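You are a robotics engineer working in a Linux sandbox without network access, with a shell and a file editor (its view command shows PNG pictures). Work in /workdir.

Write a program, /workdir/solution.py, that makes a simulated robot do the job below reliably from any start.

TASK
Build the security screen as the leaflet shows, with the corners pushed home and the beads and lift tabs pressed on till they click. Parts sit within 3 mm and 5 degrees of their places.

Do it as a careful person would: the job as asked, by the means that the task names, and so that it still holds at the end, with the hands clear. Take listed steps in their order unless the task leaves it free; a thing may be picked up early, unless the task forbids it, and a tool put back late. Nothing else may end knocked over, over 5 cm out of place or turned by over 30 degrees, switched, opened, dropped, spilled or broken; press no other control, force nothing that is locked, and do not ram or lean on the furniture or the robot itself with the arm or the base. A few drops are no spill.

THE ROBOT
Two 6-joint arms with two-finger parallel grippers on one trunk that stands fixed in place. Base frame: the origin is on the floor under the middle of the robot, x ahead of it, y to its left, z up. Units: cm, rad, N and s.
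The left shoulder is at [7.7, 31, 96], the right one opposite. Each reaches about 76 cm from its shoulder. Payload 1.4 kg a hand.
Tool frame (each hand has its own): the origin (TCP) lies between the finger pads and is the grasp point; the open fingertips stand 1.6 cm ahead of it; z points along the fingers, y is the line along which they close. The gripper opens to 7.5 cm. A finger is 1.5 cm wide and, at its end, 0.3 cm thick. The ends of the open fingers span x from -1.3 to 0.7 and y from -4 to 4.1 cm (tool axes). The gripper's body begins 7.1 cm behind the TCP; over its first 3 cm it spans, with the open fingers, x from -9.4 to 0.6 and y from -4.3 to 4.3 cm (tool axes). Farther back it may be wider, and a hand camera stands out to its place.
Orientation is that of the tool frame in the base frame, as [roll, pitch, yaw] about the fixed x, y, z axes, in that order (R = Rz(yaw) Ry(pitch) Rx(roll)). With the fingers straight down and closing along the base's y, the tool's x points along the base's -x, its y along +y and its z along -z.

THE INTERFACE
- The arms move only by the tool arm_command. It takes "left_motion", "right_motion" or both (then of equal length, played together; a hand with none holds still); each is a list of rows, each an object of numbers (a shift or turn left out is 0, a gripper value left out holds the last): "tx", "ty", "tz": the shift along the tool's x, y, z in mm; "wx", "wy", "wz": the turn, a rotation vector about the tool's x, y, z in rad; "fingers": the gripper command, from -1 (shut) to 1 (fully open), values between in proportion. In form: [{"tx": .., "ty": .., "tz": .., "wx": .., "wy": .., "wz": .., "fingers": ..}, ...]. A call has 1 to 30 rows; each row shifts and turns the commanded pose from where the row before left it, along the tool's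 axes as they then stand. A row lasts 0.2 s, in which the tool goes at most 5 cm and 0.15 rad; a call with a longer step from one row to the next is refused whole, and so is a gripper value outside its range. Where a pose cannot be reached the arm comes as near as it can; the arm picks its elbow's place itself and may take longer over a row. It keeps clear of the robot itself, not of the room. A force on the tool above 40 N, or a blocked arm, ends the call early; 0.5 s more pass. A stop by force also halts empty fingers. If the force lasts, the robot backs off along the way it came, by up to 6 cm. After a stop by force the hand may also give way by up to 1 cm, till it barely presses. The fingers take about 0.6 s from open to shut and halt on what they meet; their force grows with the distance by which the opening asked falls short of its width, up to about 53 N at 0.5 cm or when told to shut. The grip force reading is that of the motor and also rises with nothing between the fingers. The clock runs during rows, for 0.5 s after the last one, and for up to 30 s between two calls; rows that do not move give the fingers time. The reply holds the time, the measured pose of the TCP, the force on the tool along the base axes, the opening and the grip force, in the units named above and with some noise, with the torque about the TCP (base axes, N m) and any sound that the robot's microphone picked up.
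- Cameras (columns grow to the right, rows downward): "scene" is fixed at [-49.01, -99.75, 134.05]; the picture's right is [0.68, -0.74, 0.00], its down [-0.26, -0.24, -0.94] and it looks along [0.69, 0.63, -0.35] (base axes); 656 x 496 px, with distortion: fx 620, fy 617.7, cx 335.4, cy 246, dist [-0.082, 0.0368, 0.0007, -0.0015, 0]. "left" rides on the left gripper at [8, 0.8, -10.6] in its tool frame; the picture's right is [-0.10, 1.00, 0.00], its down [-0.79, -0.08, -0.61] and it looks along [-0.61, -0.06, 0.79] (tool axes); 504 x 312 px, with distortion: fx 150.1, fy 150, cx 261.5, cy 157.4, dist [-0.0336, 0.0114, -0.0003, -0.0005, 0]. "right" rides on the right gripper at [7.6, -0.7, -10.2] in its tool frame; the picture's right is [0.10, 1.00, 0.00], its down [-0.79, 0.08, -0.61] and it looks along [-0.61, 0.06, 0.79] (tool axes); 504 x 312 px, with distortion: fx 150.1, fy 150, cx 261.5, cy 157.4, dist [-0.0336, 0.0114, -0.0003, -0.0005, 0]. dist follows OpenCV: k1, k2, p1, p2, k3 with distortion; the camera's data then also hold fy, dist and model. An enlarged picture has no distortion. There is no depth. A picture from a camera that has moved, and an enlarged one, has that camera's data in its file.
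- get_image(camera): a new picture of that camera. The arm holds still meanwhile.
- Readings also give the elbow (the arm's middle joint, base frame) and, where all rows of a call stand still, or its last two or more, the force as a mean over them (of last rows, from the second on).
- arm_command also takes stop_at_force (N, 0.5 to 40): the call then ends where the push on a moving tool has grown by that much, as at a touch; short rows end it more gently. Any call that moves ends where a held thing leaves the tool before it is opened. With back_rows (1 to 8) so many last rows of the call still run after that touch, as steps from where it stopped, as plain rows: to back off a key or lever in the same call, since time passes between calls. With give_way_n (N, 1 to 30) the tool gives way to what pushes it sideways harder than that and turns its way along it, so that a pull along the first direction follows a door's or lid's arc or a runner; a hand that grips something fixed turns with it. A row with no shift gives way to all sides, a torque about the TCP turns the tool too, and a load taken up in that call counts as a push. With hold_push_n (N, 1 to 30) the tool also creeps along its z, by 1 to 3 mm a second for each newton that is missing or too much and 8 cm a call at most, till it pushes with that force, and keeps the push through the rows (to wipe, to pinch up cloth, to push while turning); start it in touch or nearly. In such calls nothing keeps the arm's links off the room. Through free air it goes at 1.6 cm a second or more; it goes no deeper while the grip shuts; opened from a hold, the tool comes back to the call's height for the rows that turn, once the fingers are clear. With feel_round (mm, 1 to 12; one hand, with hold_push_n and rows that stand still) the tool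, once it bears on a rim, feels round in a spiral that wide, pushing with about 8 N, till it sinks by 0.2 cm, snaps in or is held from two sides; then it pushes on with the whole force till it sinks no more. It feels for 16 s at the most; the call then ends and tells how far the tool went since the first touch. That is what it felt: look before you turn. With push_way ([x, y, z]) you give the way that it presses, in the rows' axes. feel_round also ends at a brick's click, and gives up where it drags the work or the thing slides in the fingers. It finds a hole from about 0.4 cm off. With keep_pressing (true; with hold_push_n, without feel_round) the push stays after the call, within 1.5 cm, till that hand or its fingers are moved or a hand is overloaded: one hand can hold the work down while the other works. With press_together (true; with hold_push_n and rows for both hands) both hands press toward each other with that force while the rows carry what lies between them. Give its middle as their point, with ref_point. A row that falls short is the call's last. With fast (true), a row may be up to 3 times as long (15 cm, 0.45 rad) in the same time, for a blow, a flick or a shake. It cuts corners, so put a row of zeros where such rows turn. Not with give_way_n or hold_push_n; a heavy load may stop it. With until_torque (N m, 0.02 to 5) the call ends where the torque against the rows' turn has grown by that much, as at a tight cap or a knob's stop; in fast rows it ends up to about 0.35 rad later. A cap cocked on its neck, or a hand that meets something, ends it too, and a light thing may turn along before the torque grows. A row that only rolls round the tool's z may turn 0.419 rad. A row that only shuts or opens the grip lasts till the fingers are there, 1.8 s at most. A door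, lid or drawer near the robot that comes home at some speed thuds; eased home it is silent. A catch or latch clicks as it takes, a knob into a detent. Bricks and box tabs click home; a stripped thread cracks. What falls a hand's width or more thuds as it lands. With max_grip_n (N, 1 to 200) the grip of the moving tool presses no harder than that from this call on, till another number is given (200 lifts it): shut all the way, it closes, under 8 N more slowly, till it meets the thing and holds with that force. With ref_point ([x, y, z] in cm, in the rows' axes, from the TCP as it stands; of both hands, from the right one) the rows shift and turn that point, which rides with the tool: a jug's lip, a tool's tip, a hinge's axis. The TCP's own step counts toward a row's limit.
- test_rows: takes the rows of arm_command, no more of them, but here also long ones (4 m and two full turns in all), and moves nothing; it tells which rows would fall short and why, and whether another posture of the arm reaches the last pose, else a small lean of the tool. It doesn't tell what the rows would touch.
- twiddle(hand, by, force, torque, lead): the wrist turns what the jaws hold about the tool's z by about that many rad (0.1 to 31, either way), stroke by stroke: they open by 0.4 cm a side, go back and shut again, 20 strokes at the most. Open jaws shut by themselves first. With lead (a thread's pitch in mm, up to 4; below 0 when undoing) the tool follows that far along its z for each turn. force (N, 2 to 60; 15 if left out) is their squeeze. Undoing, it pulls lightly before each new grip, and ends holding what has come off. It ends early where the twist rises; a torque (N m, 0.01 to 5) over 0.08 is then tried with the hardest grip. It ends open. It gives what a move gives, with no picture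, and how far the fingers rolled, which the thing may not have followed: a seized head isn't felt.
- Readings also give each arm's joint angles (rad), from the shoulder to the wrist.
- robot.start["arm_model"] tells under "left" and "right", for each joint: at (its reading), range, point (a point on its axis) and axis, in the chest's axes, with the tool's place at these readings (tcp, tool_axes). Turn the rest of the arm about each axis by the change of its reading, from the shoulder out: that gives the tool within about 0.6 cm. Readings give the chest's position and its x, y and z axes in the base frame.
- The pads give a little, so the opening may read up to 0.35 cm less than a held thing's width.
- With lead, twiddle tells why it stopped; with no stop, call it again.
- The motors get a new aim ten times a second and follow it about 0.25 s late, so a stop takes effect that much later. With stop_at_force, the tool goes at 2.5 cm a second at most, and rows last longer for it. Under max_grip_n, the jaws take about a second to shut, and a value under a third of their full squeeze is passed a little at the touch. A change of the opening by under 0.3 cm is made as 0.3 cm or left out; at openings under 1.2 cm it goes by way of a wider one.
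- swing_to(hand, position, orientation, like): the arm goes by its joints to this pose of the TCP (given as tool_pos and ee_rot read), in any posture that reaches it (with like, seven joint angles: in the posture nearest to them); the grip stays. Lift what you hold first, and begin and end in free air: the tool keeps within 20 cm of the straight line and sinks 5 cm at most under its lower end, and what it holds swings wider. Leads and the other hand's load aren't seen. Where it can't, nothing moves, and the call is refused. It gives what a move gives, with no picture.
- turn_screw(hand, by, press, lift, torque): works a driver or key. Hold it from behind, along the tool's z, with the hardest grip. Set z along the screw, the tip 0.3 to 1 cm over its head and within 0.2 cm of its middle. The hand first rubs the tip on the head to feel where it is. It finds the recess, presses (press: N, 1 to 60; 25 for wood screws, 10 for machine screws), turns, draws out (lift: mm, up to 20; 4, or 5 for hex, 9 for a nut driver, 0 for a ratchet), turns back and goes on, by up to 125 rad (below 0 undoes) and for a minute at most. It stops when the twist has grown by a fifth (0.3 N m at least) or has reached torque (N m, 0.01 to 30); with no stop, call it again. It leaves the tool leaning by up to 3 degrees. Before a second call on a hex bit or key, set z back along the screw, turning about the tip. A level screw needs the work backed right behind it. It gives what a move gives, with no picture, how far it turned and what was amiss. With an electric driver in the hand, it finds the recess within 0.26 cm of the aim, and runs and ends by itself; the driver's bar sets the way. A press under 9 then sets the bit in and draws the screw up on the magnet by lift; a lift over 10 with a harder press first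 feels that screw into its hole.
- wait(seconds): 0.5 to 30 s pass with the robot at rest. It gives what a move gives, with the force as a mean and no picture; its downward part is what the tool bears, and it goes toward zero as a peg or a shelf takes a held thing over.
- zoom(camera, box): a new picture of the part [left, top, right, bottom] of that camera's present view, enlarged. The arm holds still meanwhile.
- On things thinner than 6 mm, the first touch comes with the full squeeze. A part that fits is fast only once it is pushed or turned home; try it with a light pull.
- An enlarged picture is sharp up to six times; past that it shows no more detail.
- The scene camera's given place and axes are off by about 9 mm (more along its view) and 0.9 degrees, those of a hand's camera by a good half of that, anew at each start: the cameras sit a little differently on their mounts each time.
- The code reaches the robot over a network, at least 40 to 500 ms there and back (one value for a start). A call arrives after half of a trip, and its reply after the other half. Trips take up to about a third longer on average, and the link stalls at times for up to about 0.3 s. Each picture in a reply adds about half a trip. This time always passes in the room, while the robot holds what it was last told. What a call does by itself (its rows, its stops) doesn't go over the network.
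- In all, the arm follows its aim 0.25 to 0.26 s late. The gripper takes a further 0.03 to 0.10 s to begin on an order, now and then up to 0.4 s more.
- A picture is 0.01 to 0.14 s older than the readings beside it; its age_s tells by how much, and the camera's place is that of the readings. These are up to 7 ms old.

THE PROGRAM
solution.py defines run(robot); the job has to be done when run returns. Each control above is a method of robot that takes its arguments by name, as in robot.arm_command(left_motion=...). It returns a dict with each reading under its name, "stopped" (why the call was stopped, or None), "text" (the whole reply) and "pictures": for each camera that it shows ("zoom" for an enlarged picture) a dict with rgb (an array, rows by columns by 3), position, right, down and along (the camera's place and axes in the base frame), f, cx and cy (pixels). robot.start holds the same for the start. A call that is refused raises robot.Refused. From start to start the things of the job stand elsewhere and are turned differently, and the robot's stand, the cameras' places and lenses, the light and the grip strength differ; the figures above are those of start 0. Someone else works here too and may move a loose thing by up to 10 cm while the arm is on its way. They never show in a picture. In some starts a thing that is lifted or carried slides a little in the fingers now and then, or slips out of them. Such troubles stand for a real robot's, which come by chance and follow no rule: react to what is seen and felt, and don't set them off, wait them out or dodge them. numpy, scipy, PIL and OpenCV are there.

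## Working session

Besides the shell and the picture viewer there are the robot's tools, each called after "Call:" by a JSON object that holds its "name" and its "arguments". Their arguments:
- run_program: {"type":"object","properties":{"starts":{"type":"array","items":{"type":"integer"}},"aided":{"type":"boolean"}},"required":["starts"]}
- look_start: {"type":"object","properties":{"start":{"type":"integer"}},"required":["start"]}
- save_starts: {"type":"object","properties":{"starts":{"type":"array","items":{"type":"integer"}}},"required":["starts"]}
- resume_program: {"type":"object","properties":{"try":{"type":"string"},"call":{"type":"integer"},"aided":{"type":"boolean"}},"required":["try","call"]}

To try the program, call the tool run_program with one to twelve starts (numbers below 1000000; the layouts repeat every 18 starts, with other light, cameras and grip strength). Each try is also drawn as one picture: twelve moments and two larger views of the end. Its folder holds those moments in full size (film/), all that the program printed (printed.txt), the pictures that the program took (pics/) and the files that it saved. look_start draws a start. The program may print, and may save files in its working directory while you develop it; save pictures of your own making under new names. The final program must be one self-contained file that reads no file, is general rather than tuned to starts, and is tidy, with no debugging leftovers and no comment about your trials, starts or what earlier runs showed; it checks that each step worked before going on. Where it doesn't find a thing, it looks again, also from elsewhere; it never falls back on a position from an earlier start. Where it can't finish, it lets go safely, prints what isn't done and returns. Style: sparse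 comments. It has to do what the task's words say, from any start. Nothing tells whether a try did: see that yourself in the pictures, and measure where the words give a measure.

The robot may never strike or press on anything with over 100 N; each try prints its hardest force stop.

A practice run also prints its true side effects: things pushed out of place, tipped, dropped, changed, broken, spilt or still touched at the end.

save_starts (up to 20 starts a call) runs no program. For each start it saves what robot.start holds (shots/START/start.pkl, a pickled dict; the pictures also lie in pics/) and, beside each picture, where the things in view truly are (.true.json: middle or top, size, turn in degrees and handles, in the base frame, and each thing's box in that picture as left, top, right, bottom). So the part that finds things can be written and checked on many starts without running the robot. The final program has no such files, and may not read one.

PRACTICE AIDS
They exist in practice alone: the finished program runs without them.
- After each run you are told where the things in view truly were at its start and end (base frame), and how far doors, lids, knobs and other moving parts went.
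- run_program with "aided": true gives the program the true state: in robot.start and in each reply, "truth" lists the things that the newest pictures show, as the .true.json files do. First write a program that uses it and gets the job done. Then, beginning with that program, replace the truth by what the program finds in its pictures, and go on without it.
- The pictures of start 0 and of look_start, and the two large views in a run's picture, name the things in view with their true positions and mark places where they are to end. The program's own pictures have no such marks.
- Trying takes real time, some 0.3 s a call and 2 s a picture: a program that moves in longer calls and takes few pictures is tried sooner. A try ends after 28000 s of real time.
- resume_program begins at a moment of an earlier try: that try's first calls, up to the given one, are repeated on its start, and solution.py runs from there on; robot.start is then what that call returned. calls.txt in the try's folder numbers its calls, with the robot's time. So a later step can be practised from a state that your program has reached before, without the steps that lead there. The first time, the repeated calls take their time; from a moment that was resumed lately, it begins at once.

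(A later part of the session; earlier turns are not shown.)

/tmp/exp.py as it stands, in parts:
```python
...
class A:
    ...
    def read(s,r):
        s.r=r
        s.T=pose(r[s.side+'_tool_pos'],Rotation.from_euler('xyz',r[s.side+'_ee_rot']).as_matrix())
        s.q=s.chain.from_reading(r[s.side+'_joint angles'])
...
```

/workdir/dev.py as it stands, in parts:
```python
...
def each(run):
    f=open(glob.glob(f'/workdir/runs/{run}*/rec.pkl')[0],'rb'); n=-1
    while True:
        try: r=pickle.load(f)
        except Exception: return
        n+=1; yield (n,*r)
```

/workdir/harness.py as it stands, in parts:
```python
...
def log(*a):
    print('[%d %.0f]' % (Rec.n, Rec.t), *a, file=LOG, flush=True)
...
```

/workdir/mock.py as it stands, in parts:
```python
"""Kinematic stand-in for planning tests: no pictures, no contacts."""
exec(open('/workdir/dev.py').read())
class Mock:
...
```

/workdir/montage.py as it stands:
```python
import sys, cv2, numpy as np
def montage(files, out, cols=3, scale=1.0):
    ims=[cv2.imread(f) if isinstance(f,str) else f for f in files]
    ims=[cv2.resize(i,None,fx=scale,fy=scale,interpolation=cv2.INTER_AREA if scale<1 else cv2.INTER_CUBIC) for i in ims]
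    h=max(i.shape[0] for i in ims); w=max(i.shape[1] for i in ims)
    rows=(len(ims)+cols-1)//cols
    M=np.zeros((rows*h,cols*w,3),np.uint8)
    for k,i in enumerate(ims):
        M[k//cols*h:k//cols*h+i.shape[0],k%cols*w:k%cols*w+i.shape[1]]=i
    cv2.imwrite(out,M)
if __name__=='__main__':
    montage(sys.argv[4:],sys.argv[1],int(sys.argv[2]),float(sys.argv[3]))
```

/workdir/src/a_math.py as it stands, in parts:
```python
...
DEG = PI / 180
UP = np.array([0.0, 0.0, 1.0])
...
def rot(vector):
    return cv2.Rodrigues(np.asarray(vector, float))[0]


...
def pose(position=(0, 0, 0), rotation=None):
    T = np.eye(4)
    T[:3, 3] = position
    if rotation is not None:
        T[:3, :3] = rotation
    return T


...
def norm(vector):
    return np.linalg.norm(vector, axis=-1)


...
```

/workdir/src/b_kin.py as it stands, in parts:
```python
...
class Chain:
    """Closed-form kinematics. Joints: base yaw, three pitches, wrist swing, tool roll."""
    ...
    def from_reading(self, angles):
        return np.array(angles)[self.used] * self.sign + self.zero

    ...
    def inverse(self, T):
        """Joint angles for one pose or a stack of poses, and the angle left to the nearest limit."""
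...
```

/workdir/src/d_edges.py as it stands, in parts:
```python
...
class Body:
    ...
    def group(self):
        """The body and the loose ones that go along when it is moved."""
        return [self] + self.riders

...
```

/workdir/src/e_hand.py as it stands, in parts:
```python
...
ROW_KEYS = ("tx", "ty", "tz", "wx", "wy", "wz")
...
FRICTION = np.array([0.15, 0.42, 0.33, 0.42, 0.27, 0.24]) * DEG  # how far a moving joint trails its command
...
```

```bash
cd /workdir && tools/lg 027_start53 1200 1215 "truth|view gaps" 140; tools/lg 027_start53 1495 1499 "truth|view gaps" 140;  tools/lg 027_start53 1225 1260 " fit|agree" 200; O=runs/027_start53/ov; ls $O | awk -F_ '$1>=1228 && $1<=1260 || $1>1420&&$1<1500' | tr '\n' ' '; cat src/k_build.py | head -120
```

```text
[1215 1126] view gaps [-0.06 -0.03 0.01 -0.01 -0.01 -0.02 -0.03 -0.05] skew -0.03 [np.float64(0.01), np.float64(-0.0)]
[1215 1126] truth studded bottom rail [30.6, 26.2, 74.9] -90.0 0 | mine [30.48 26.18 74.95] -89.6 0.0
[1215 1126] truth screen corner stake [31.6, 37.5, 74.7] -90.0 0 | mine [31.49 37.44 74.7 ] -89.3 0.0
[1215 1126] truth screen corner stake [31.7, 14.9, 74.7] 1.0 0 | mine [31.66 14.88 74.7 ] 0.6 0.0
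[1215 1126] truth short screen rail [39.4, 38.7, 74.7] -180.0 0 | mine [39.25 38.6 74.7 ] -179.6 0.0
[1215 1126] truth short screen rail [39.5, 13.9, 74.7] 1.0 0 | mine [39.45 13.86 74.7 ] 0.6 0.0
[1215 1126] truth plain top rail [48.4, 26.4, 74.7] 90.0 0 | mine [48.24 26.3 74.7 ] 90.4 0.0
[1215 1126] truth screen corner stake [47.2, 37.7, 74.7] -180.0 0 | mine [47.05 37.57 74.7 ] -179.4 0.0
[1215 1126] truth screen corner stake [47.3, 15.1, 74.7] 90.0 0 | mine [47.21 15.04 74.7 ] 90.6 0.0
[1215 1126] truth security mesh panel [39.4, 26.3, 74.4] 90.0 0 | mine [39.38 26.25 74.35] -89.6 0.0
[1498 1382] view gaps [0. -0.01 -0.01 -0.01 0.04 0.01 -0.03 -0.06] skew -0.07 [np.float64(0.0), np.float64(0.0)]
[1227 1145] fit left [0. -0.01 0.02 -0.02 0.09 0.01]
[1232 1152] fit left [0.03 -0.08 0.21 -0.58 0.06 -0.06] corner [-0.14 -0.01 0. -0. 0. -0.17] corner [-0.12 0.04 0. 0. 0. -0.15] short rail [-0.12 0.01 0. 0. -0. -0.14] short bead [0.02 -0.12 0.2 -0.62
[1232 1152] agree short bead 0.78 27
[1236 1154] fit left [-0. 0.05 -0.02 -0.1 -0.13 0.06]
[1242 1158] fit left [-0.02 0.01 -0.03 0.08 0.04 0.06]
[1250 1163] fit left [0.01 -0.02 0.04 0.05 -0.02 0. ]
1232_l_0.jpg 1232_l_1.jpg 1236_l_0.jpg 1236_l_1.jpg 1236_l_2.jpg 1242_l_0.jpg 1242_l_1.jpg 1242_l_2.jpg 1250_l_0.jpg 1250_l_1.jpg 1250_l_2.jpg 1421_l_0.jpg 1421_l_1.jpg 1425_l_0.jpg 1425_l_1.jpg 1425_l_2.jpg 1431_l_0.jpg 1431_l_1.jpg 1431_l_2.jpg 1439_l_0.jpg 1439_l_1.jpg 1439_l_2.jpg 1447_l_0.jpg 1464_l_0.jpg 1479_l_0.jpg 1498_l_0.jpg 1498_l_1.jpg 1498_l_2.jpg 1498_l_3.jpg 1498_l_4.jpg 

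# ---------------------------------------------------------------- the screen

# For each seat, in the leaflet's order: the part, its pose in the screen's axes (x along the studded rail,
# y towards the top rail), and the seat that it hangs on.
Seat = namedtuple("Seat", "part place anchor")
WIDE, TALL = LONG / 2 + SHOULDER, SHORT / 2 + SHOULDER
SEATS = {
    "bottom rail": Seat("studded rail", flat(0, -TALL, 0), None),
    "bottom left corner": Seat("corner", flat(-WIDE, -TALL, 0), "bottom rail"),
    "bottom right corner": Seat("corner", flat(WIDE, -TALL, PI / 2), "bottom rail"),
    "left rail": Seat("short rail", flat(-WIDE, 0, -PI / 2), "bottom left corner"),
    "right rail": Seat("short rail", flat(WIDE, 0, PI / 2), "bottom right corner"),
    "top rail": Seat("top rail", flat(0, TALL, PI), "right rail"),
    "top left corner": Seat("corner", flat(-WIDE, TALL, -PI / 2), "top rail"),
    "top right corner": Seat("corner", flat(WIDE, TALL, PI), "top rail"),
    "mesh": Seat("mesh", flat(0, 0, 0, LEDGE), "bottom rail"),
    "left bead": Seat("short bead", flat(1.6 - WIDE, 0, -PI / 2, 0.45), "left rail"),
    "right bead": Seat("short bead", flat(WIDE - 1.6, 0, PI / 2, 0.45), "right rail"),
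    "bottom bead": Seat("brown bead", flat(0, 1.6 - TALL, 0, 0.45), "bottom rail"),
    "top bead": Seat("black bead", flat(0, TALL - 1.6, PI, 0.45), "top rail"),
    "left tab": Seat("tab", flat(-STUD, -TALL, 0, HEIGHT), "bottom rail"),
    "right tab": Seat("tab", flat(STUD, -TALL, 0, HEIGHT), "bottom rail"),
}
SIDES = [seat for seat in SEATS if "rail" in seat]
CORNERS = [seat for seat in SEATS if "corner" in seat]
JOINTS = [(corner, rail) for corner in CORNERS for rail in SIDES if rail.split()[0] in corner]
OPPOSITE = dict(zip(SIDES, SIDES[::-1]))
RUN_UP = TANG + 0.8
TRIM = np.array([1.8, 1.8, 0.6, 0.09, 0.09, 0.05])


def joint_axes(corner, rail):
    """In the screen's axes: the origin at the tang's root, x along the tang."""
    start = SEATS[corner].place[:2, 3]
    way = unit(SEATS[rail].place[:2, 3] - start)
    return flat(*(start + SHOULDER * way), np.arctan2(way[1], way[0]), HEIGHT / 2)


def joints_across(rail):
    """The joints between a rail's two corners and the rails that run across it."""
    return [(corner, other) for corner, other in JOINTS if other != rail and (corner, rail) in JOINTS]


class Builder(Finder):
    @property
    def site(self):
        x, y = self.bench[:2, 3]
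        return flat(max(x + 1.5, 40), y + 29, -PI / 2, TOP)

    @property
    def reserved(self):
        return apply(self.site, grid((-17, 18), (-11, 14)))

    def screen(self, seat="bottom rail"):
        """The screen's axes, as the part in that seat has them."""
        return self.parts[seat].T @ inv(SEATS[seat].place) if seat else self.site

    def seat_of(self, seat):
        return self.screen(SEATS[seat].anchor) @ SEATS[seat].place

    def fasten(self, seat):
        self.world.place(self.parts[seat], self.seat_of(seat), self.parts[SEATS[seat].anchor])

    def done(self, seat):
        return seat in self.parts and self.parts[seat].fast

    def play(self, corner, rail):
        """The gap at a joint, how far the tube's mouth lies to the side of the tang's axis, and the angle."""
        axes = joint_axes(corner, rail)
        mouth = inv(self.screen(corner) @ axes) @ self.screen(rail) @ axes
        return np.array([*mouth[:2, 3], yaw_of(mouth)])

    def engaged(self, joint):
        return set(joint) <= set(self.parts) and (abs(self.play(*joint)) < (TANG - 0.4, 0.5, 0.2)).all()

    def skew(self):
        """How far the top corners are from lying square above the bottom ones."""
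        a, b, c, d = (self.parts[seat].T[:3, 3] for seat in CORNERS)
        return (c + d - a - b) @ unit(b + d - a - c) / 2

    def unsettle(self, shift, turn):
        """Allows for the frame's parts having slid, as far as their joints let them."""
        plays = {joint: self.play(*joint) for joint in JOINTS if self.engaged(joint)}
        self.world.loosen([b for b in self.parts.values() if b.parent is None], shift, turn)
        for joint, (gap, _, angle) in plays.items():
            self.world.tie([self.parts[seat] for seat in joint], lambda: self.play(*joint),
                           (max(gap, 0), 0, 0.7 * angle), (1.5 * shift, 0.04, 0.025))

    def outline(self, seats):
        return np.vstack([around(self.parts[seat].middle, 3.5) for seat in seats])

    def view_frame(self, shift=0.2):
        """Measures all that is built, from above."""
        hand, corners = self.world.left, [seat for seat in CORNERS if seat in self.parts]
        self.vantage(hand, np.vstack([part.points for part in self.parts.values()]))
        self.unsettle(shift, shift / 12)
        self.inspect(hand, [self.parts[s] for s in SIDES + CORNERS if s in self.parts], *[self.outline([seat]) for seat in corners])

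    def spare(self, seat, near):
        loose = [b for b in self.world.named(SEATS[seat].part) if b not in self.parts.values()]
        return min(loose, key=lambda b: cKDTree(near[:, :2]).query(b.middle[:2])[0]
                   + 3 * cKDTree(self.reserved[:, :2]).query(b.middle[:2])[0] - 300 * b.T[2, 2])

    def lay_rail(self, seat):
        if seat in self.parts:
            return
        rail = self.world.named(SEATS[seat].part)[0]
        screen = self.site if seat == "bottom rail" else self.screen() @ pose(RUN_UP * Y_AXIS)
        goal = screen @ SEATS[seat].place
        area = self.footprint(rail, goal)
        if seat == "top rail":
            area = np.vstack([area, apply(self.screen(), grid((-10, 11), (-7, 12)))[:, :2]])
        self.clear(area, [rail, *self.parts.values()])
        hand, goal = self.take(rail, [goal], hands=[self.world.left])
        self.put(hand, goal)
        self.parts[seat] = rail

    def fit_corner(self, seat):
```

```bash
cd /workdir && O=runs/027_start53/ov; python3 montage.py v/a.png 3 0.7 $O/1250_l_1.jpg $O/1250_l_2.jpg $O/1464_l_0.jpg $O/1439_l_1.jpg $O/1439_l_2.jpg $O/1479_l_0.jpg; python3 - <<'E'
exec(open('dev.py').read())
for n,name,k,r in each('027_start53'):
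    if n in (1250,1252,1253,1257,1258,1259,1274,1350,1352,1356,1357,1358,1439,1440,1442,1443,1444,1459,1490):
        t=r.get('truth')
        if isinstance(t,dict): t=t.get('things')
        print(n,[ (x['name'][:9],x['centre'],x['yaw'],x['tilt']) for x in (t or []) if x['centre'][1]>36 and x['centre'][1]<40 and x['centre'][0]<49])
    if n>1490: break
E
```

```text
1250 [('short scr', [39.4, 38.7, 74.7], -180.0, 0), ('screen co', [47.2, 37.7, 74.7], -180.0, 0), ('screen co', [31.6, 37.5, 74.7], -90.0, 0), ('short cla', [39.4, 37.6, 76.4], 0.0, 0)]
1252 [('short scr', [39.4, 38.7, 74.7], -180.0, 0), ('screen co', [47.2, 37.7, 74.7], -180.0, 0), ('screen co', [31.6, 37.5, 74.7], -90.0, 0), ('short cla', [39.4, 37.6, 76.4], 0.0, 1)]
1253 [('short scr', [39.4, 38.7, 74.7], -180.0, 0), ('screen co', [47.2, 37.7, 74.7], -179.0, 0), ('screen co', [31.6, 37.5, 74.7], -90.0, 0), ('short cla', [39.8, 37.7, 75.8], 0.0, 1)]
1257 [('short scr', [39.4, 38.7, 74.7], -180.0, 0), ('screen co', [47.2, 37.7, 74.7], -180.0, 0), ('screen co', [31.6, 37.5, 74.7], -90.0, 0), ('short cla', [39.9, 37.7, 75.7], 0.0, 2)]
1258 [('short scr', [39.4, 38.7, 74.7], -179.0, 0), ('screen co', [47.2, 37.7, 74.7], -179.0, 0), ('screen co', [31.6, 37.5, 74.7], -90.0, 0), ('short cla', [39.9, 37.7, 75.5], 0.0, 3)]
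1259 [('short scr', [39.3, 38.7, 74.7], -179.0, 0), ('screen co', [47.2, 37.7, 74.7], -179.0, 0), ('screen co', [31.6, 37.5, 74.7], -90.0, 0), ('short cla', [39.9, 37.6, 75.5], 0.0, 3)]
1274 [('short scr', [39.3, 38.7, 74.7], -179.0, 0), ('screen co', [47.2, 37.7, 74.7], -179.0, 0), ('screen co', [31.6, 37.5, 74.7], -90.0, 0), ('short cla', [39.8, 37.7, 75.5], 0.0, 3)]
1350 [('short scr', [39.4, 38.7, 74.7], -180.0, 0), ('screen co', [47.3, 37.7, 74.7], -179.0, 0), ('screen co', [31.6, 37.5, 74.7], -90.0, 0), ('short cla', [40.3, 37.5, 76.8], 0.0, 4)]
1352 [('short scr', [39.4, 38.7, 74.7], -180.0, 0), ('screen co', [47.3, 37.7, 74.7], -179.0, 0), ('screen co', [31.6, 37.5, 74.7], -90.0, 0), ('short cla', [40.2, 37.6, 76.4], 1.0, 4)]
1356 [('short scr', [39.4, 38.7, 74.7], -180.0, 0), ('screen co', [47.3, 37.7, 74.7], -179.0, 0), ('screen co', [31.6, 37.5, 74.7], -90.0, 0), ('short cla', [40.1, 37.6, 75.8], 0.0, 4)]
1357 [('short scr', [39.4, 38.7, 74.7], -180.0, 0), ('screen co', [47.3, 37.7, 74.7], -179.0, 0), ('screen co', [31.6, 37.5, 74.7], -90.0, 0), ('short cla', [40.1, 37.6, 75.5], 0.0, 3)]
1358 [('short scr', [39.4, 38.7, 74.7], -180.0, 0), ('screen co', [47.3, 37.7, 74.7], -179.0, 0), ('screen co', [31.6, 37.5, 74.7], -90.0, 0), ('short cla', [40.1, 37.6, 75.5], 0.0, 3)]
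1439 [('short scr', [39.4, 38.6, 74.7], -179.0, 0), ('screen co', [47.3, 37.6, 74.7], -179.0, 0), ('screen co', [31.6, 37.5, 74.7], -90.0, 0), ('short cla', [40.3, 37.6, 76.7], 1.0, 4)]
1440 [('short scr', [39.4, 38.6, 74.7], -179.0, 0), ('screen co', [47.3, 37.6, 74.7], -179.0, 0), ('screen co', [31.6, 37.5, 74.7], -90.0, 0), ('short cla', [40.6, 37.7, 76.5], 1.0, 4)]
1442 [('short scr', [39.4, 38.6, 74.7], -179.0, 0), ('screen co', [47.3, 37.6, 74.7], -179.0, 0), ('screen co', [31.6, 37.5, 74.7], -90.0, 0), ('short cla', [40.3, 37.6, 75.9], 1.0, 4)]
1443 [('short scr', [39.4, 38.6, 74.7], -179.0, 0), ('screen co', [47.3, 37.6, 74.7], -179.0, 0), ('screen co', [31.6, 37.5, 74.7], -90.0, 0), ('short cla', [40.3, 37.6, 75.5], 1.0, 3)]
1444 [('short scr', [39.4, 38.6, 74.7], -179.0, 0), ('screen co', [47.3, 37.6, 74.7], -179.0, 0), ('screen co', [31.6, 37.5, 74.7], -90.0, 0), ('short cla', [40.3, 37.6, 75.5], 1.0, 3)]
1459 [('short scr', [39.4, 38.6, 74.7], -179.0, 0), ('screen co', [47.3, 37.6, 74.7], -179.0, 0), ('screen co', [31.6, 37.5, 74.7], -90.0, 0), ('short cla', [40.3, 37.6, 75.5], 1.0, 3)]
1490 [('short scr', [39.4, 38.6, 74.7], -179.0, 0), ('screen co', [47.3, 37.6, 74.7], -180.0, 0), ('screen co', [31.6, 37.5, 74.7], -90.0, 0), ('short cla', [40.3, 37.6, 75.5], 1.0, 3)]
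```

View /workdir/v/a.png

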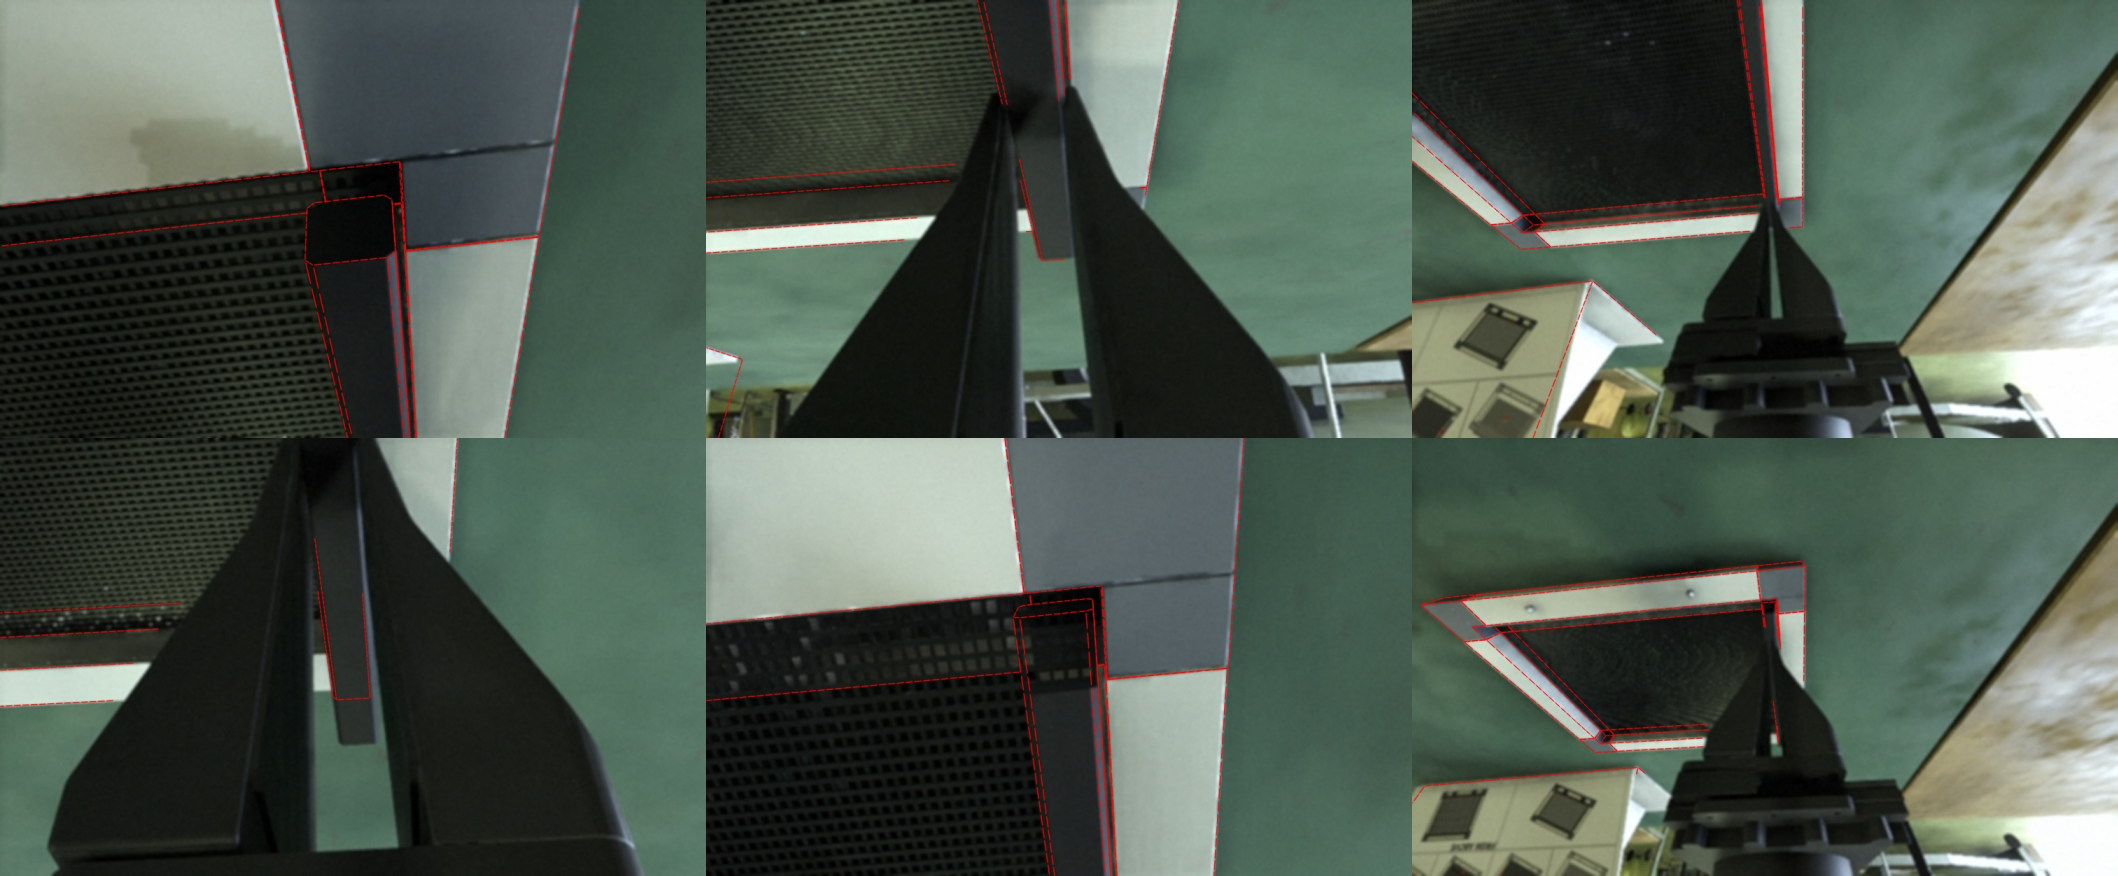

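```bash
cd /workdir && cat > tools/beads.py <<'E'
exec(open('/workdir/dev.py').read())
import re
for run in sys.argv[1:]:
    L=open(glob.glob(f'/workdir/runs/{run}*/log.txt')[0]).read().splitlines()
    ev=[];prev=[];seat=None
    for i,l in enumerate(L):
        m=re.match(r'\[\s*(\d+)',l)
        if not m: continue
        n=int(m.group(1))
        if ' hover ' in l and 'bead' in l: seat=l.split('hover ')[1].split(' [')[0]; hov=True; nh=n
        if 'settle' in l: prev.append((n,l))
        if ' touch ' in l and seat and hov:
            hov=False
            pr=[x for x in L[i:i+40] if 'press' in x]
            f=[]
            for x in pr:
                if 'press 0.5' in x: break
                f.append(x)
            z=[float(re.findall(r'-?\d+\.\d*',x.split('off')[1])[2]) for x in f]
            ev.append((seat,prev[-2][0],prev[-1][0],n,re.sub(' +',' ',prev[-2][1].split('settle')[1].split('push')[0])[:20],re.sub(' +',' ',prev[-1][1].split('settle')[1])[:20],len(f),z[:1]))
    want={n for e in ev for n in (e[1],e[1]+1,e[2],e[3])}
    tr={}
    for n,name,k,r in each(run):
        if n in want:
            t=r.get('truth'); t=t.get('things') if isinstance(t,dict) else t
            tr[n]=(t,np.array(r.get('left_tool_pos',[0,0,0])))
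    for e in ev:
        out=[]
        for n in (e[1]+1,e[2],e[3]):
            t,p=tr[n]
            key={'left':'short cl','right':'short cl','top':'long cl','bottom':'long cl'}[e[0].split()[0]]
            rk={'left':'short sc','right':'short sc','top':'plain top','bottom':'studded'}[e[0].split()[0]]
            try:
                b=min([x for x in t if x['name'].startswith(key)],key=lambda x:norm(np.array(x['centre'])-p))
                r=min([x for x in t if x['name'].startswith(rk)],key=lambda x:norm(np.array(x['centre'])-p))
                d=rot(-r['yaw']*DEG*UP)@(np.array(b['centre'])-r['centre'])
                out.append('(%.1f %.2f z%.1f y%d t%d)'%(d[0],abs(d[1])-1.0,b['centre'][2]-75.05,(b['yaw']-r['yaw']+90)%180-90,b['tilt']))
            except ValueError: out.append('?')
        print(run[-2:],e[0][:3],e[1],e[4],e[5],*out,'n',e[6],e[7])
E
python3 tools/beads.py 027_start49 027_start50 027_start51 027_start52 027_start54
```

```text
49 lef 1143  [-0.06 0.04 -0.01 -  [ 0.12 0.14 0.18 0. (-0.2 0.01 z1.0 y0 t1) (-0.3 0.01 z0.5 y0 t3) (-0.2 0.01 z0.5 y0 t3) n 7 [0.53]
49 lef 1243  [ 0.04 0.01 0.05 0.  [-0.01 -0.01 -0. 0. (-0.1 -0.10 z1.2 y1 t3) (0.0 -0.00 z1.0 y1 t2) (0.0 -0.00 z0.2 y1 t0) n 4 [0.17]
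49 rig 1298  [-0.03 0.01 -0.01 0  [ 0.05 -0.02 0.08 - (0.0 -0.00 z0.7 y1 t1) (0.0 -0.00 z0.7 y1 t1) (-0.1 0.00 z0.2 y0 t0) n 6 [0.17]
49 bot 1385  [ 0. 0.03 0.02 -0.1  [ 0.01 0.03 -0.04 - (-0.1 0.20 z0.5 y0 t0) (0.0 0.20 z0.5 y0 t0) (0.0 0.60 z-0.0 y2 t0) n 7 [0.02]
49 bot 1476  [-0.04 -0.01 -0.01   [-0.1 0.05 -0.04 0. (0.0 0.10 z0.5 y1 t0) (0.0 0.00 z0.5 y0 t1) (-0.1 0.00 z0.2 y0 t0) n 3 [0.08]
49 top 1570  [ 0.23 -0.02 0.15 0  [-0.03 0.05 -0.14 0 (0.2 -0.00 z1.0 y0 t1) (0.1 0.20 z0.7 y0 t0) (0.0 -0.00 z0.2 y0 t0) n 6 [0.05]
50 lef 971  [ 0.01 -0.02 0.07 -  [ 0.06 0.03 0.07 0. (-0.1 0.10 z0.7 y0 t0) (-0.1 0.10 z0.5 y0 t1) (-0.0 0.10 z0.2 y-1 t0) n 4 [0.17]
50 rig 1037  [ 0.05 -0.04 0.04 0  [ 0.35 -0.07 0.19 - (0.3 0.00 z0.9 y0 t1) (0.4 -0.10 z0.8 y0 t2) (0.4 0.10 z0.5 y0 t3) n 7 [0.49]
50 rig 1128  [ 0.02 -0.08 -0.12   [-0.13 -0.04 0.12 0 (0.0 0.20 z0.9 y1 t1) (-0.1 0.20 z0.5 y0 t1) (0.0 0.00 z0.2 y0 t0) n 6 [0.12]
50 bot 1220  [ 0.03 0.01 -0.02 -  [ 0.07 0.1 0.11 0.1 (-0.1 0.00 z0.7 y0 t0) (-0.1 0.10 z0.7 y-1 t0) (0.0 0.00 z0.2 y0 t0) n 5 [0.15]
50 top 1311  [ 0.13 0.02 0.04 0.  [ 0.02 0.07 0.01 0. (-0.0 0.10 z0.5 y0 t0) (-0.0 0.00 z0.5 y0 t0) (-0.0 0.00 z0.2 y0 t0) n 4 [0.08]
51 lef 994  [-0.04 0. -0.01 0.1  [ 0.03 -0.03 0.06 - (0.1 -0.00 z0.5 y0 t0) (-0.1 0.00 z0.5 y0 t1) (-0.1 0.00 z0.2 y-1 t0) n 5 [0.13]
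51 rig 1086  [-0.03 0. -0.03 0.0  [ 0.24 -0.03 0.03 - (0.2 0.09 z1.0 y0 t1) (0.4 0.09 z0.5 y0 t3) (0.3 -0.01 z0.5 y0 t3) n 7 [0.51]
51 rig 1183  [ 0.01 -0.03 -0.03   [-0.05 0.02 0.01 -0 (0.0 0.10 z0.5 y0 t1) (0.0 0.10 z0.5 y0 t1) (0.0 -0.00 z0.2 y0 t0) n 4 [0.1]
51 bot 1265  [ 0.01 0. 0. 0.02 0  [ 0.02 -0.09 -0.02  (0.0 0.20 z0.7 y0 t0) (0.0 0.10 z0.5 y0 t0) (-0.1 0.00 z0.2 y0 t0) n 4 [0.14]
51 top 1356  [-0.1 0.07 -0.01 0.  [ 0.09 -0.11 0.08 - (0.0 -0.00 z0.8 y0 t0) (0.0 -0.10 z0.7 y0 t0) (0.0 -0.10 z0.2 y0 t0) n 5 [0.08]
52 lef 1153  [-0.05 -0.12 -0.01   [-0.02 -0.01 -0.1 0 (-0.1 -0.10 z1.0 y0 t1) (0.0 -0.00 z0.4 y1 t1) (0.0 -0.00 z0.2 y0 t0) n 5 [0.09]
52 rig 1239  [ 0.01 -0.01 0.02 0  [ 0.04 0.02 0.05 0. (0.0 -0.00 z0.8 y0 t1) (0.0 0.10 z0.5 y0 t0) (-0.1 0.00 z0.2 y1 t0) n 5 [0.03]
52 bot 1332  [-0.04 -0.05 -0.05   [ 0.01 -0. 0.02 -0. (-0.1 0.20 z0.7 y0 t0) (0.0 0.10 z0.5 y0 t1) (-0.1 0.00 z0.2 y0 t0) n 5 [0.04]
52 top 1419  [ 0.04 0.04 0.01 -0  [ 0.04 -0.04 0.23 0 (-0.1 -0.20 z1.2 y0 t1) (0.0 -0.00 z0.8 y0 t0) (0.0 -0.00 z0.2 y0 t0) n 4 [0.02]
54 lef 1123  [-0.04 -0.01 -0.01   [ 0.05 0.04 0.06 0. (-0.1 0.10 z0.5 y0 t0) (-0.1 0.10 z0.5 y0 t0) (0.0 -0.00 z0.2 y0 t0) n 3 [0.16]
54 rig 1179  [-0.04 0.01 0. 0.05  [ 0.08 0.06 0.01 0. (-0.1 0.10 z0.8 y0 t0) (0.0 0.10 z0.5 y0 t0) (-0.1 0.00 z0.2 y0 t0) n 5 [0.11]
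54 bot 1273  [ 0.02 -0.03 0.02 0  [ 0.13 0.01 0.01 -0 (0.0 0.40 z1.2 y0 t2) (0.0 0.20 z0.9 y0 t2) (-0.1 0.40 z-0.0 y0 t0) n 7 [-0.08]
54 bot 1361  [ 0.02 -0.02 0.02 -  [ 0.04 -0. -0.01 -0 (-0.1 0.30 z0.4 y0 t0) (-0.0 0.00 z0.2 y0 t1) (-0.0 0.00 z0.2 y0 t0) n 3 [0.11]
54 top 1454  [-0. 0.02 -0.21 -0.  [ 0.07 -0.04 0.04 0 (0.3 0.09 z1.2 y1 t1) (0.3 0.09 z0.7 y1 t3) (0.3 0.19 z0.7 y1 t3) n 7 [0.51]
54 top 1552  [-0.06 0.09 -0.06 0  [ 0.02 0.06 -0.01 - (-0.2 0.11 z0.8 y0 t1) (0.0 -0.00 z0.4 y1 t1) (0.0 -0.00 z0.2 y1 t0) n 6 [0.14]
```

```bash
cd /workdir && grep -n "def rub_in" -A48 src/l_mesh.py; grep -n "def touch" -A26 src/l_mesh.py
```

```text
227:    def rub_in(self, moves):
228-        """Draws the mesh along under the fingertips, to one place after the other, until it drops in."""
229-        hand, tips = self.world.left, pose(TIP * UP)
230-        start = hand.T @ tips
231-        for x, y, turn in moves:
232-            for _ in range(8):
233-                miss = between(hand.T @ tips, nudged(start, np.array([x, y, 0, 0, 0, turn]))) * [1, 1, 0, 0, 0, 1]
234-                if self.on_flanges() or norm(miss * [1, 1, 1, 1, 1, 6]) < 0.09:
235-                    break
236-                hand.ramp(nudged(hand.command, 0.9 * miss), 0.25)
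237-
238-    def seat_mesh(self):
239-        """Feels whether the mesh lies down on the flanges, and draws it off the rails until it does."""
240-        hand = self.world.left
241-        for _ in range(7):
242-            if self.done("mesh"):
243-                return
244-            move = self.overhang()
245-            self.touch(hand, apply(self.screen(), (0, 0, HEIGHT + 0.3)), 6.0)
246-            hand.bear_down(2.0, 2.0)
247-            if self.on_flanges():
248-                self.fasten("mesh")
249-            self.rub_in(move + WIGGLES[:1 if norm(move) > 0.5 else None])
250-            hand.press(hand.T, -0.5 * UP)
251-            hand.line(raised(hand.T))
252-        raise Failed("the mesh does not drop into the frame")
253-
254-    def touch(self, hand, point, width=0.3):
255-        """Brings the fingertips down to just above a point; gives the pose in which they rest on it."""
256-        headings, ignore = yaw_of(self.screen()) + np.arange(4) * PI / 2, [*self.parts.values(), *self.world.named("mesh")]
257-        poses = np.array([tips_at(point, facing(heading, tilt), point[2] - TOP) for heading in headings for tilt in TILTS[2:8]])
258-        free = np.minimum(*[self.clearance(hand, raised(poses, z), width, ignore) for z in (0, 2.5)])
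259-        cost = 0.12 / hand.joints(poses)[1].clip(0.01) + 30 * (1 + poses[:, 2, 2]) - 0.2 * poses[:, :3, 0] @ hand.T[:3, 0]
260-        if free.max() < 0.05:
261-            raise Failed("the fingertips don't reach the place to press")
262-        T = poses[np.argmin(np.where(free >= 0.05, cost, np.inf))]
263-        self.travel(hand, raised(T, 2.5), width, alone=True)
264-        self.world.look(hand)
265-        hand.line(raised(T, 0.4), 0.8)
266-        hand.settle(raised(T, 0.15), 0.08, 3)
267-        return T
254:    def touch(self, hand, point, width=0.3):
255-        """Brings the fingertips down to just above a point; gives the pose in which they rest on it."""
256-        headings, ignore = yaw_of(self.screen()) + np.arange(4) * PI / 2, [*self.parts.values(), *self.world.named("mesh")]
257-        poses = np.array([tips_at(point, facing(heading, tilt), point[2] - TOP) for heading in headings for tilt in TILTS[2:8]])
258-        free = np.minimum(*[self.clearance(hand, raised(poses, z), width, ignore) for z in (0, 2.5)])
259-        cost = 0.12 / hand.joints(poses)[1].clip(0.01) + 30 * (1 + poses[:, 2, 2]) - 0.2 * poses[:, :3, 0] @ hand.T[:3, 0]
260-        if free.max() < 0.05:
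261-            raise Failed("the fingertips don't reach the place to press")
262-        T = poses[np.argmin(np.where(free >= 0.05, cost, np.inf))]
263-        self.travel(hand, raised(T, 2.5), width, alone=True)
264-        self.world.look(hand)
265-        hand.line(raised(T, 0.4), 0.8)
266-        hand.settle(raised(T, 0.15), 0.08, 3)
267-        return T
```

```bash
cd /workdir && cat > tools/fric.py <<'E'
exec(open('/workdir/dev.py').read())
np.set_printoptions(precision=2,suppress=True,linewidth=150)
for run in sys.argv[1:]:
    D=[[] for _ in range(6)]; ch=None; last=[None]*6; lag=np.zeros(6)
    for n,name,k,r in each(run):
        if ch is None: ch=Chain(r['arm_model']['left'],np.array(r['chest position']))
        if 'left_tool_pos' not in r: continue
        T=pose(r['left_tool_pos'],Rotation.from_euler('xyz',r['left_ee_rot']).as_matrix()); q=ch.from_reading(r['left_joint angles'])
        if name=='arm_command' and 'left_motion' in k:
            C=T0.copy()
            for row in k['left_motion']: C=C@pose(np.array([row[x] for x in ROW_KEYS[:3]])/10,rot([row[x] for x in ROW_KEYS[3:]]))
            dc=np.diff(ch.inverse(np.array([T0,C]))[0],axis=0)[0]; dq=q-q0
            if abs(dc).max()>0.1 or T[2,3]<77.2: last=[None]*6
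            else:
                lag+=dc-dq
                for j in range(6):
                    if abs(dq[j])>0.15*DEG:
                        s=np.sign(dq[j])
                        if last[j] and last[j][0]!=s: D[j].append(s*(lag[j]-last[j][1])/2/FRICTION[j])
                        last[j]=(s,lag[j])
        T0,q0=T,q
    print(run,*[np.percentile(d,[20,50,80]) for d in D])
E
python3 tools/fric.py 027_start49 027_start50 027_start51 027_start52 027_start53 027_start54 026_start4{4,5,6,7,8}
```

```text
027_start49 [-0.44 -0.03  0.26] [0.33 0.67 1.19] [0.02 0.24 0.64] [-0.01  0.41  0.66] [-0.01  0.17  0.42] [-0.14  0.17  0.41]
027_start50 [-0.35  0.02  0.25] [0.35 0.57 0.96] [-0.1   0.36  0.77] [-0.01  0.31  0.6 ] [0.06 0.31 0.6 ] [-0.25  0.21  0.53]
027_start51 [-0.43 -0.    0.31] [0.4  0.51 0.84] [-0.11  0.29  0.63] [-0.07  0.33  0.61] [-0.06  0.34  0.63] [-0.01  0.33  0.58]
027_start52 [-0.47  0.03  0.41] [0.37 0.6  0.94] [-0.24  0.1   0.47] [-0.13  0.19  0.48] [0.06 0.21 0.52] [-0.04  0.15  0.39]
027_start53 [-0.36  0.02  0.36] [-0.46  0.65  1.1 ] [-0.1   0.31  0.77] [-0.26  0.25  0.62] [0.01 0.31 0.56] [-0.15  0.23  0.41]
027_start54 [-0.55 -0.09  0.24] [0.49 0.62 0.91] [-0.15  0.28  0.56] [-0.17  0.19  0.47] [-0.05  0.28  0.59] [-0.12  0.1   0.33]Traceback (most recent call last):
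  File "/workdir/tools/fric.py", line 5, in <module>
    for n,name,k,r in each(run):
                      ~~~~^^^^^
  File "<string>", line 36, in each
IndexError: list index out of range
```

```bash
cd /workdir && cat > tools/fric2.py <<'E'
exec(open('/workdir/dev.py').read())
np.set_printoptions(precision=2,suppress=True,linewidth=170,sign=' ',floatmode='fixed')
run,a,b=sys.argv[1],int(sys.argv[2]),int(sys.argv[3]); ch=None; lag=np.zeros(6)
for n,name,k,r in each(run):
    if ch is None: ch=Chain(r['arm_model']['left'],np.array(r['chest position']))
    if 'left_tool_pos' not in r: continue
    T=pose(r['left_tool_pos'],Rotation.from_euler('xyz',r['left_ee_rot']).as_matrix()); q=ch.inverse(T)[0]
    if n>=a and name=='arm_command' and 'left_motion' in k:
        C=T0.copy()
        for row in k['left_motion']: C=C@pose(np.array([row[x] for x in ROW_KEYS[:3]])/10,rot([row[x] for x in ROW_KEYS[3:]]))
        dc=np.diff(ch.inverse(np.array([T0,C]))[0],axis=0)[0]; dq=q-q0; lag+=dc-dq
        print(n,len(k['left_motion']),dc[:5]/DEG,dq[:5]/DEG,lag[:5]/DEG,T[:3,3]-T0[:3,3])
    T0,q0=T,q
    if n>b: break
E
python3 tools/fric2.py 027_start53 1233 1257; python3 tools/fric2.py 027_start53 1328 1357; python3 tools/fric2.py 027_start50 1020 1042
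```

```text
1233 4 [-0.15  2.81  1.50 -5.13 -0.53] [-0.35  2.62  1.68 -5.59 -0.81] [ 0.20  0.18 -0.18  0.46  0.29] [ 0.27  0.11 -1.47]
1237 4 [-3.11 -0.39  1.24 -0.72 -1.37] [-3.00 -0.05  1.72 -1.52 -1.06] [ 0.09 -0.16 -0.65  1.26 -0.02] [-0.23 -1.81 -0.51]
1238 1 [-0.17 -0.51 -0.83  1.26 -0.22] [ 0.04  0.01 -0.53  0.94  0.06] [-0.12 -0.68 -0.95  1.57 -0.29] [ 0.01  0.01  0.09]
1239 1 [-0.19 -0.25 -0.03 -0.01 -0.25] [-0.14 -0.15 -0.35  0.48 -0.07] [-0.18 -0.79 -0.63  1.08 -0.47] [ 0.12 -0.03  0.16]
1243 1 [ 0.00  0.80  0.50 -1.66  0.04] [-0.25  0.06  0.49 -1.92 -0.60] [ 0.08 -0.05 -0.62  1.34  0.16] [ 0.37  0.11  0.01]
1244 1 [ 0.39  0.64 -0.04  0.70  0.81] [ 0.38  0.59  0.18  0.89  0.60] [ 0.09 -0.00 -0.85  1.15  0.37] [-0.66 -0.11 -0.51]
1245 1 [-0.27  0.15 -0.40 -0.95  0.03] [-0.26  0.26 -0.27 -1.20  0.19] [ 0.08 -0.11 -0.97  1.40  0.21] [ 0.63 -0.05  0.14]
1246 1 [ 0.27 -0.59  0.38  0.97 -0.43] [ 0.27 -0.12  0.14  0.63 -0.37] [ 0.08 -0.58 -0.73  1.74  0.15] [-0.37  0.19 -0.09]
1247 1 [-0.27  0.06 -0.12 -0.38  0.41] [-0.06  0.14 -0.11  0.10  0.18] [-0.13 -0.66 -0.74  1.25  0.38] [ 0.02 -0.11 -0.04]
1251 1 [ 0.31  0.41  0.37 -0.71  0.23] [ 0.10 -0.03  0.05 -0.41  0.12] [ 0.09 -0.23 -0.43  0.95  0.49] [ 0.12  0.07  0.05]
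1252 1 [ 0.08  0.20  0.13 -0.11  0.11] [ 0.18  0.04  0.38 -0.36  0.29] [-0.01 -0.08 -0.68  1.20  0.32] [-0.15 -0.02 -0.12]
1253 3 [-0.08  1.87  0.21 -1.97 -0.15] [-0.08  1.47  0.11 -2.32 -0.10] [-0.02  0.33 -0.59  1.55  0.27] [ 0.37  0.09 -0.54]
1254 1 [-0.03  0.33  0.09  0.75 -0.18] [-0.11 -0.01  0.26 -0.36  0.02] [ 0.07  0.66 -0.76  2.66  0.07] [-0.03 -0.08 -0.05]
1255 1 [ 0.15  0.34 -0.50  0.64 -0.17] [-0.12  0.14 -0.54  0.75 -0.25] [ 0.34  0.86 -0.72  2.54  0.15] [ 0.06  0.00  0.03]
1256 1 [ 0.19  0.27  0.58 -0.28  0.42] [ 0.26  0.49  0.02 -0.47  0.39] [ 0.26  0.64 -0.17  2.73  0.18] [ 0.01  0.06 -0.20]
1257 1 [-0.15 -0.63  0.33  0.47 -0.44] [-0.12 -0.07 -0.01  0.11 -0.21] [ 0.23  0.08  0.17  3.10 -0.05] [-0.01  0.00  0.02]
1258 1 [ 0.00  0.00  0.00  0.00  0.00] [ 0.22 -0.10  0.61 -0.19  0.11] [ 0.02  0.17 -0.44  3.28 -0.16] [-0.36  0.00 -0.16]
1328 4 [-2.58 -0.63  1.37 -0.85 -0.44] [-2.29 -0.07  1.25 -0.92 -0.01] [-0.29 -0.56  0.12  0.06 -0.43] [-0.08 -1.62 -0.38]
1329 1 [-0.28 -0.55  0.03  0.63 -0.36] [-0.39 -0.24  0.22  0.12 -0.35] [-0.18 -0.87 -0.07  0.57 -0.44] [-0.10 -0.18  0.06]
1330 1 [ 0.20 -0.22 -0.53  0.15 -0.01] [ 0.03 -0.31 -0.58  0.51 -0.09] [-0.01 -0.79 -0.02  0.21 -0.35] [ 0.26  0.09  0.37]
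1331 1 [ 0.06  0.19  0.60 -0.76  0.38] [ 0.08 -0.01  0.22 -0.45  0.28] [-0.03 -0.60  0.36 -0.11 -0.26] [ 0.05 -0.02 -0.07]
1332 1 [-0.19  0.17  0.12  0.22 -0.37] [-0.17 -0.08  0.66 -0.17 -0.38] [-0.04 -0.34 -0.18  0.29 -0.24] [-0.36 -0.06 -0.18]
1336 1 [ 0.10  0.46  0.18 -1.04  0.28] [ 0.05  0.02  0.09 -0.67  0.16] [-0.00  0.10 -0.09 -0.09 -0.13] [ 0.21  0.04 -0.05]
1337 1 [ 0.10  0.38  0.07 -0.31  0.24] [ 0.14  0.54 -0.01 -0.57  0.12] [-0.04 -0.06 -0.01  0.17 -0.01] [ 0.08  0.04 -0.30]
1338 1 [-0.22 -0.41  0.06  0.66  0.01] [-0.30 -0.26  0.45  0.14  0.12] [ 0.04 -0.20 -0.40  0.70 -0.12] [-0.24 -0.25  0.00]
1339 1 [ 0.31  0.36 -0.66  0.11 -0.39] [ 0.33  0.17 -0.75  0.54 -0.24] [ 0.02 -0.01 -0.31  0.27 -0.27] [ 0.18  0.31  0.16]
1340 1 [-0.26  0.01  0.69 -0.81  0.33] [-0.26 -0.03  0.02 -0.24  0.26] [ 0.02  0.02  0.36 -0.31 -0.20] [ 0.15 -0.21  0.01]
1344 1 [ 0.29  0.24  0.30 -0.39  0.13] [ 0.00  0.06  0.39 -0.60 -0.21] [ 0.30  0.20  0.27 -0.10  0.13] [-0.05  0.05 -0.17]
1345 1 [ 0.15  0.16 -0.17  0.56  0.26] [ 0.51  0.21  0.09  0.31  0.46] [-0.06  0.15  0.02  0.15 -0.06] [-0.29  0.12 -0.14]
1346 1 [-0.44 -0.10 -0.36 -0.48 -0.43] [-0.24  0.09 -0.14 -0.33 -0.13] [-0.26 -0.04 -0.20  0.00 -0.35] [ 0.23 -0.06 -0.01]
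1347 1 [-0.08 -0.44  0.07  0.54 -0.02] [-0.02 -0.05 -0.01  0.06 -0.00] [-0.32 -0.44 -0.11  0.49 -0.37] [ 0.00 -0.01  0.03]
1348 1 [-0.07 -0.14  0.10  0.15 -0.02] [ 0.13 -0.01  0.09  0.16  0.02] [-0.52 -0.56 -0.10  0.49 -0.41] [-0.14  0.04 -0.02]
1349 1 [-0.17 -0.08 -0.14 -0.29 -0.04] [-0.56  0.03 -0.27  0.22 -0.10] [-0.13 -0.67  0.03 -0.02 -0.35] [ 0.15 -0.27  0.07]
1350 1 [ 0.45 -0.10  0.45 -0.52  0.26] [ 0.46 -0.00  0.14 -0.66  0.33] [-0.14 -0.78  0.34  0.12 -0.42] [ 0.14  0.22 -0.05]
1351 1 [-0.25 -0.09  0.07  0.79 -0.39] [-0.09 -0.07  0.17  0.46 -0.11] [-0.30 -0.79  0.24  0.45 -0.70] [-0.28 -0.10 -0.01]
1352 3 [-0.03  1.19  0.39 -1.78 -0.15] [-0.10  0.45  0.23 -1.13 -0.22] [-0.22 -0.05  0.40 -0.21 -0.63] [ 0.17  0.04 -0.34]
1353 1 [ 0.22  0.63  0.13 -0.56  0.29] [ 0.16  0.41  0.55 -1.08  0.05] [-0.16  0.17 -0.03  0.32 -0.39] [-0.08  0.05 -0.42]
1354 1 [-0.20  0.28 -0.71  0.83  0.07] [-0.21  0.24 -0.13  0.41 -0.01] [-0.14  0.20 -0.62  0.74 -0.31] [-0.13 -0.15 -0.09]
1355 1 [ 0.25  0.07 -0.22 -0.01  0.07] [ 0.28  0.24 -0.54  0.21  0.11] [-0.17  0.04 -0.30  0.52 -0.36] [ 0.18  0.20  0.04]
1356 1 [-0.28 -0.59  0.59 -0.63 -0.27] [-0.24 -0.22  0.58 -0.70 -0.26] [-0.21 -0.33 -0.29  0.59 -0.36] [-0.03 -0.09 -0.07]
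1357 1 [ 0.00  0.00  0.00  0.00  0.00] [ 0.07  0.04 -0.22  0.42  0.09] [-0.27 -0.38 -0.07  0.17 -0.45] [-0.04  0.01  0.05]
1358 4 [ 0.17 -5.18 -2.30  7.67  0.24] [-0.14 -5.16 -1.98  7.30 -0.05] [ 0.03 -0.41 -0.39  0.53 -0.16] [-0.21 -0.13  3.63]
1022 1 [-0.12  0.73  0.17 -0.98  0.36] [-0.03  0.22 -0.03 -0.58  0.07] [-0.09  0.51  0.20 -0.40  0.29] [ 0.17 -0.09 -0.04]
1023 1 [-0.08  0.49  0.17 -0.34  0.34] [-0.16  0.33  0.47 -0.79  0.52] [-0.01  0.67 -0.09  0.05  0.10] [-0.19 -0.22 -0.29]
1024 1 [ 0.22  0.15 -0.59  0.79 -0.49] [ 0.22  0.16 -0.17  0.51 -0.39] [-0.01  0.66 -0.51  0.34  0.00] [-0.05  0.27 -0.08]
1025 1 [-0.25  0.02 -0.11 -0.52  0.41] [-0.23  0.18 -0.57 -0.07  0.27] [-0.02  0.51 -0.05 -0.12  0.14] [ 0.31 -0.34  0.14]
1026 1 [ 0.23 -0.59  0.77 -0.11 -0.34] [ 0.04  0.02  0.40  0.04 -0.25] [ 0.17 -0.11  0.32 -0.27  0.05] [-0.27  0.20 -0.18]
1030 1 [ 0.20  0.31  0.22 -0.57  0.56] [ 0.39 -0.02  0.12 -0.27  0.54] [-0.02  0.23  0.42 -0.56  0.07] [ 0.05  0.08 -0.01]
1031 1 [-0.32  0.24  0.11 -0.24 -0.42] [-0.27 -0.01  0.66 -0.97 -0.13] [-0.07  0.48 -0.13  0.17 -0.22] [-0.13 -0.08 -0.14]
1032 1 [ 0.23  0.12 -0.82  1.05 -0.04] [ 0.30  0.13 -0.72  1.19 -0.19] [-0.13  0.47 -0.23  0.03 -0.08] [ 0.08  0.19  0.07]
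1033 1 [-0.30 -0.00  0.53 -0.90  0.40] [-0.33  0.05  0.27 -0.80  0.18] [-0.11  0.42  0.03 -0.07  0.14] [ 0.03 -0.25 -0.04]
1034 1 [ 0.25 -0.24 -0.29  0.71 -0.08] [-0.03  0.01 -0.12  0.64  0.04] [ 0.18  0.17 -0.14  0.01  0.02] [-0.17  0.00 -0.04]
1035 1 [ 0.14 -0.19  0.14 -0.69 -0.18] [ 0.36 -0.01  0.16 -0.53 -0.12] [-0.04 -0.02 -0.15 -0.15 -0.05] [ 0.17  0.23  0.01]
1036 1 [-0.34 -0.14 -0.31  0.61  0.19] [-0.36 -0.10 -0.22  0.33 -0.01] [-0.03 -0.06 -0.24  0.13  0.15] [ 0.00 -0.23  0.11]
1037 1 [ 0.27  0.13  0.42 -0.46  0.11] [ 0.06  0.01  0.08 -0.21  0.02] [ 0.19  0.07  0.10 -0.13  0.24] [ 0.03  0.03 -0.01]
1038 3 [ 0.07  1.67  0.44 -1.97  0.04] [ 0.08  1.15  0.32 -1.90 -0.00] [ 0.18  0.58  0.22 -0.20  0.29] [ 0.17  0.00 -0.55]
1039 1 [-0.03  0.45  0.09 -0.06  0.04] [-0.04  0.20  0.25 -0.86 -0.03] [ 0.18  0.83  0.06  0.61  0.36] [ 0.09 -0.04 -0.10]
1040 1 [ 0.03  0.28 -0.49  1.14  0.07] [ 0.17  0.14 -0.50  0.73  0.12] [ 0.04  0.97  0.07  1.01  0.31] [ 0.05  0.04  0.02]
1041 1 [-0.29  0.19  0.56  0.03 -0.19] [-0.08 -0.02  0.06 -0.16  0.01] [-0.17  1.18  0.57  1.21  0.11] [ 0.01 -0.05  0.01]
1042 1 [-0.06  0.22  0.23  0.16 -0.15] [-0.07  0.13  0.09 -0.22 -0.16] [-0.16  1.26  0.71  1.59  0.12] [-0.02  0.02 -0.08]
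1043 1 [ 0.00  0.00  0.00  0.00  0.00] [-0.11 -0.02  0.38  0.06  0.02] [-0.06  1.29  0.32  1.53  0.10] [-0.31  0.02 -0.15]
```

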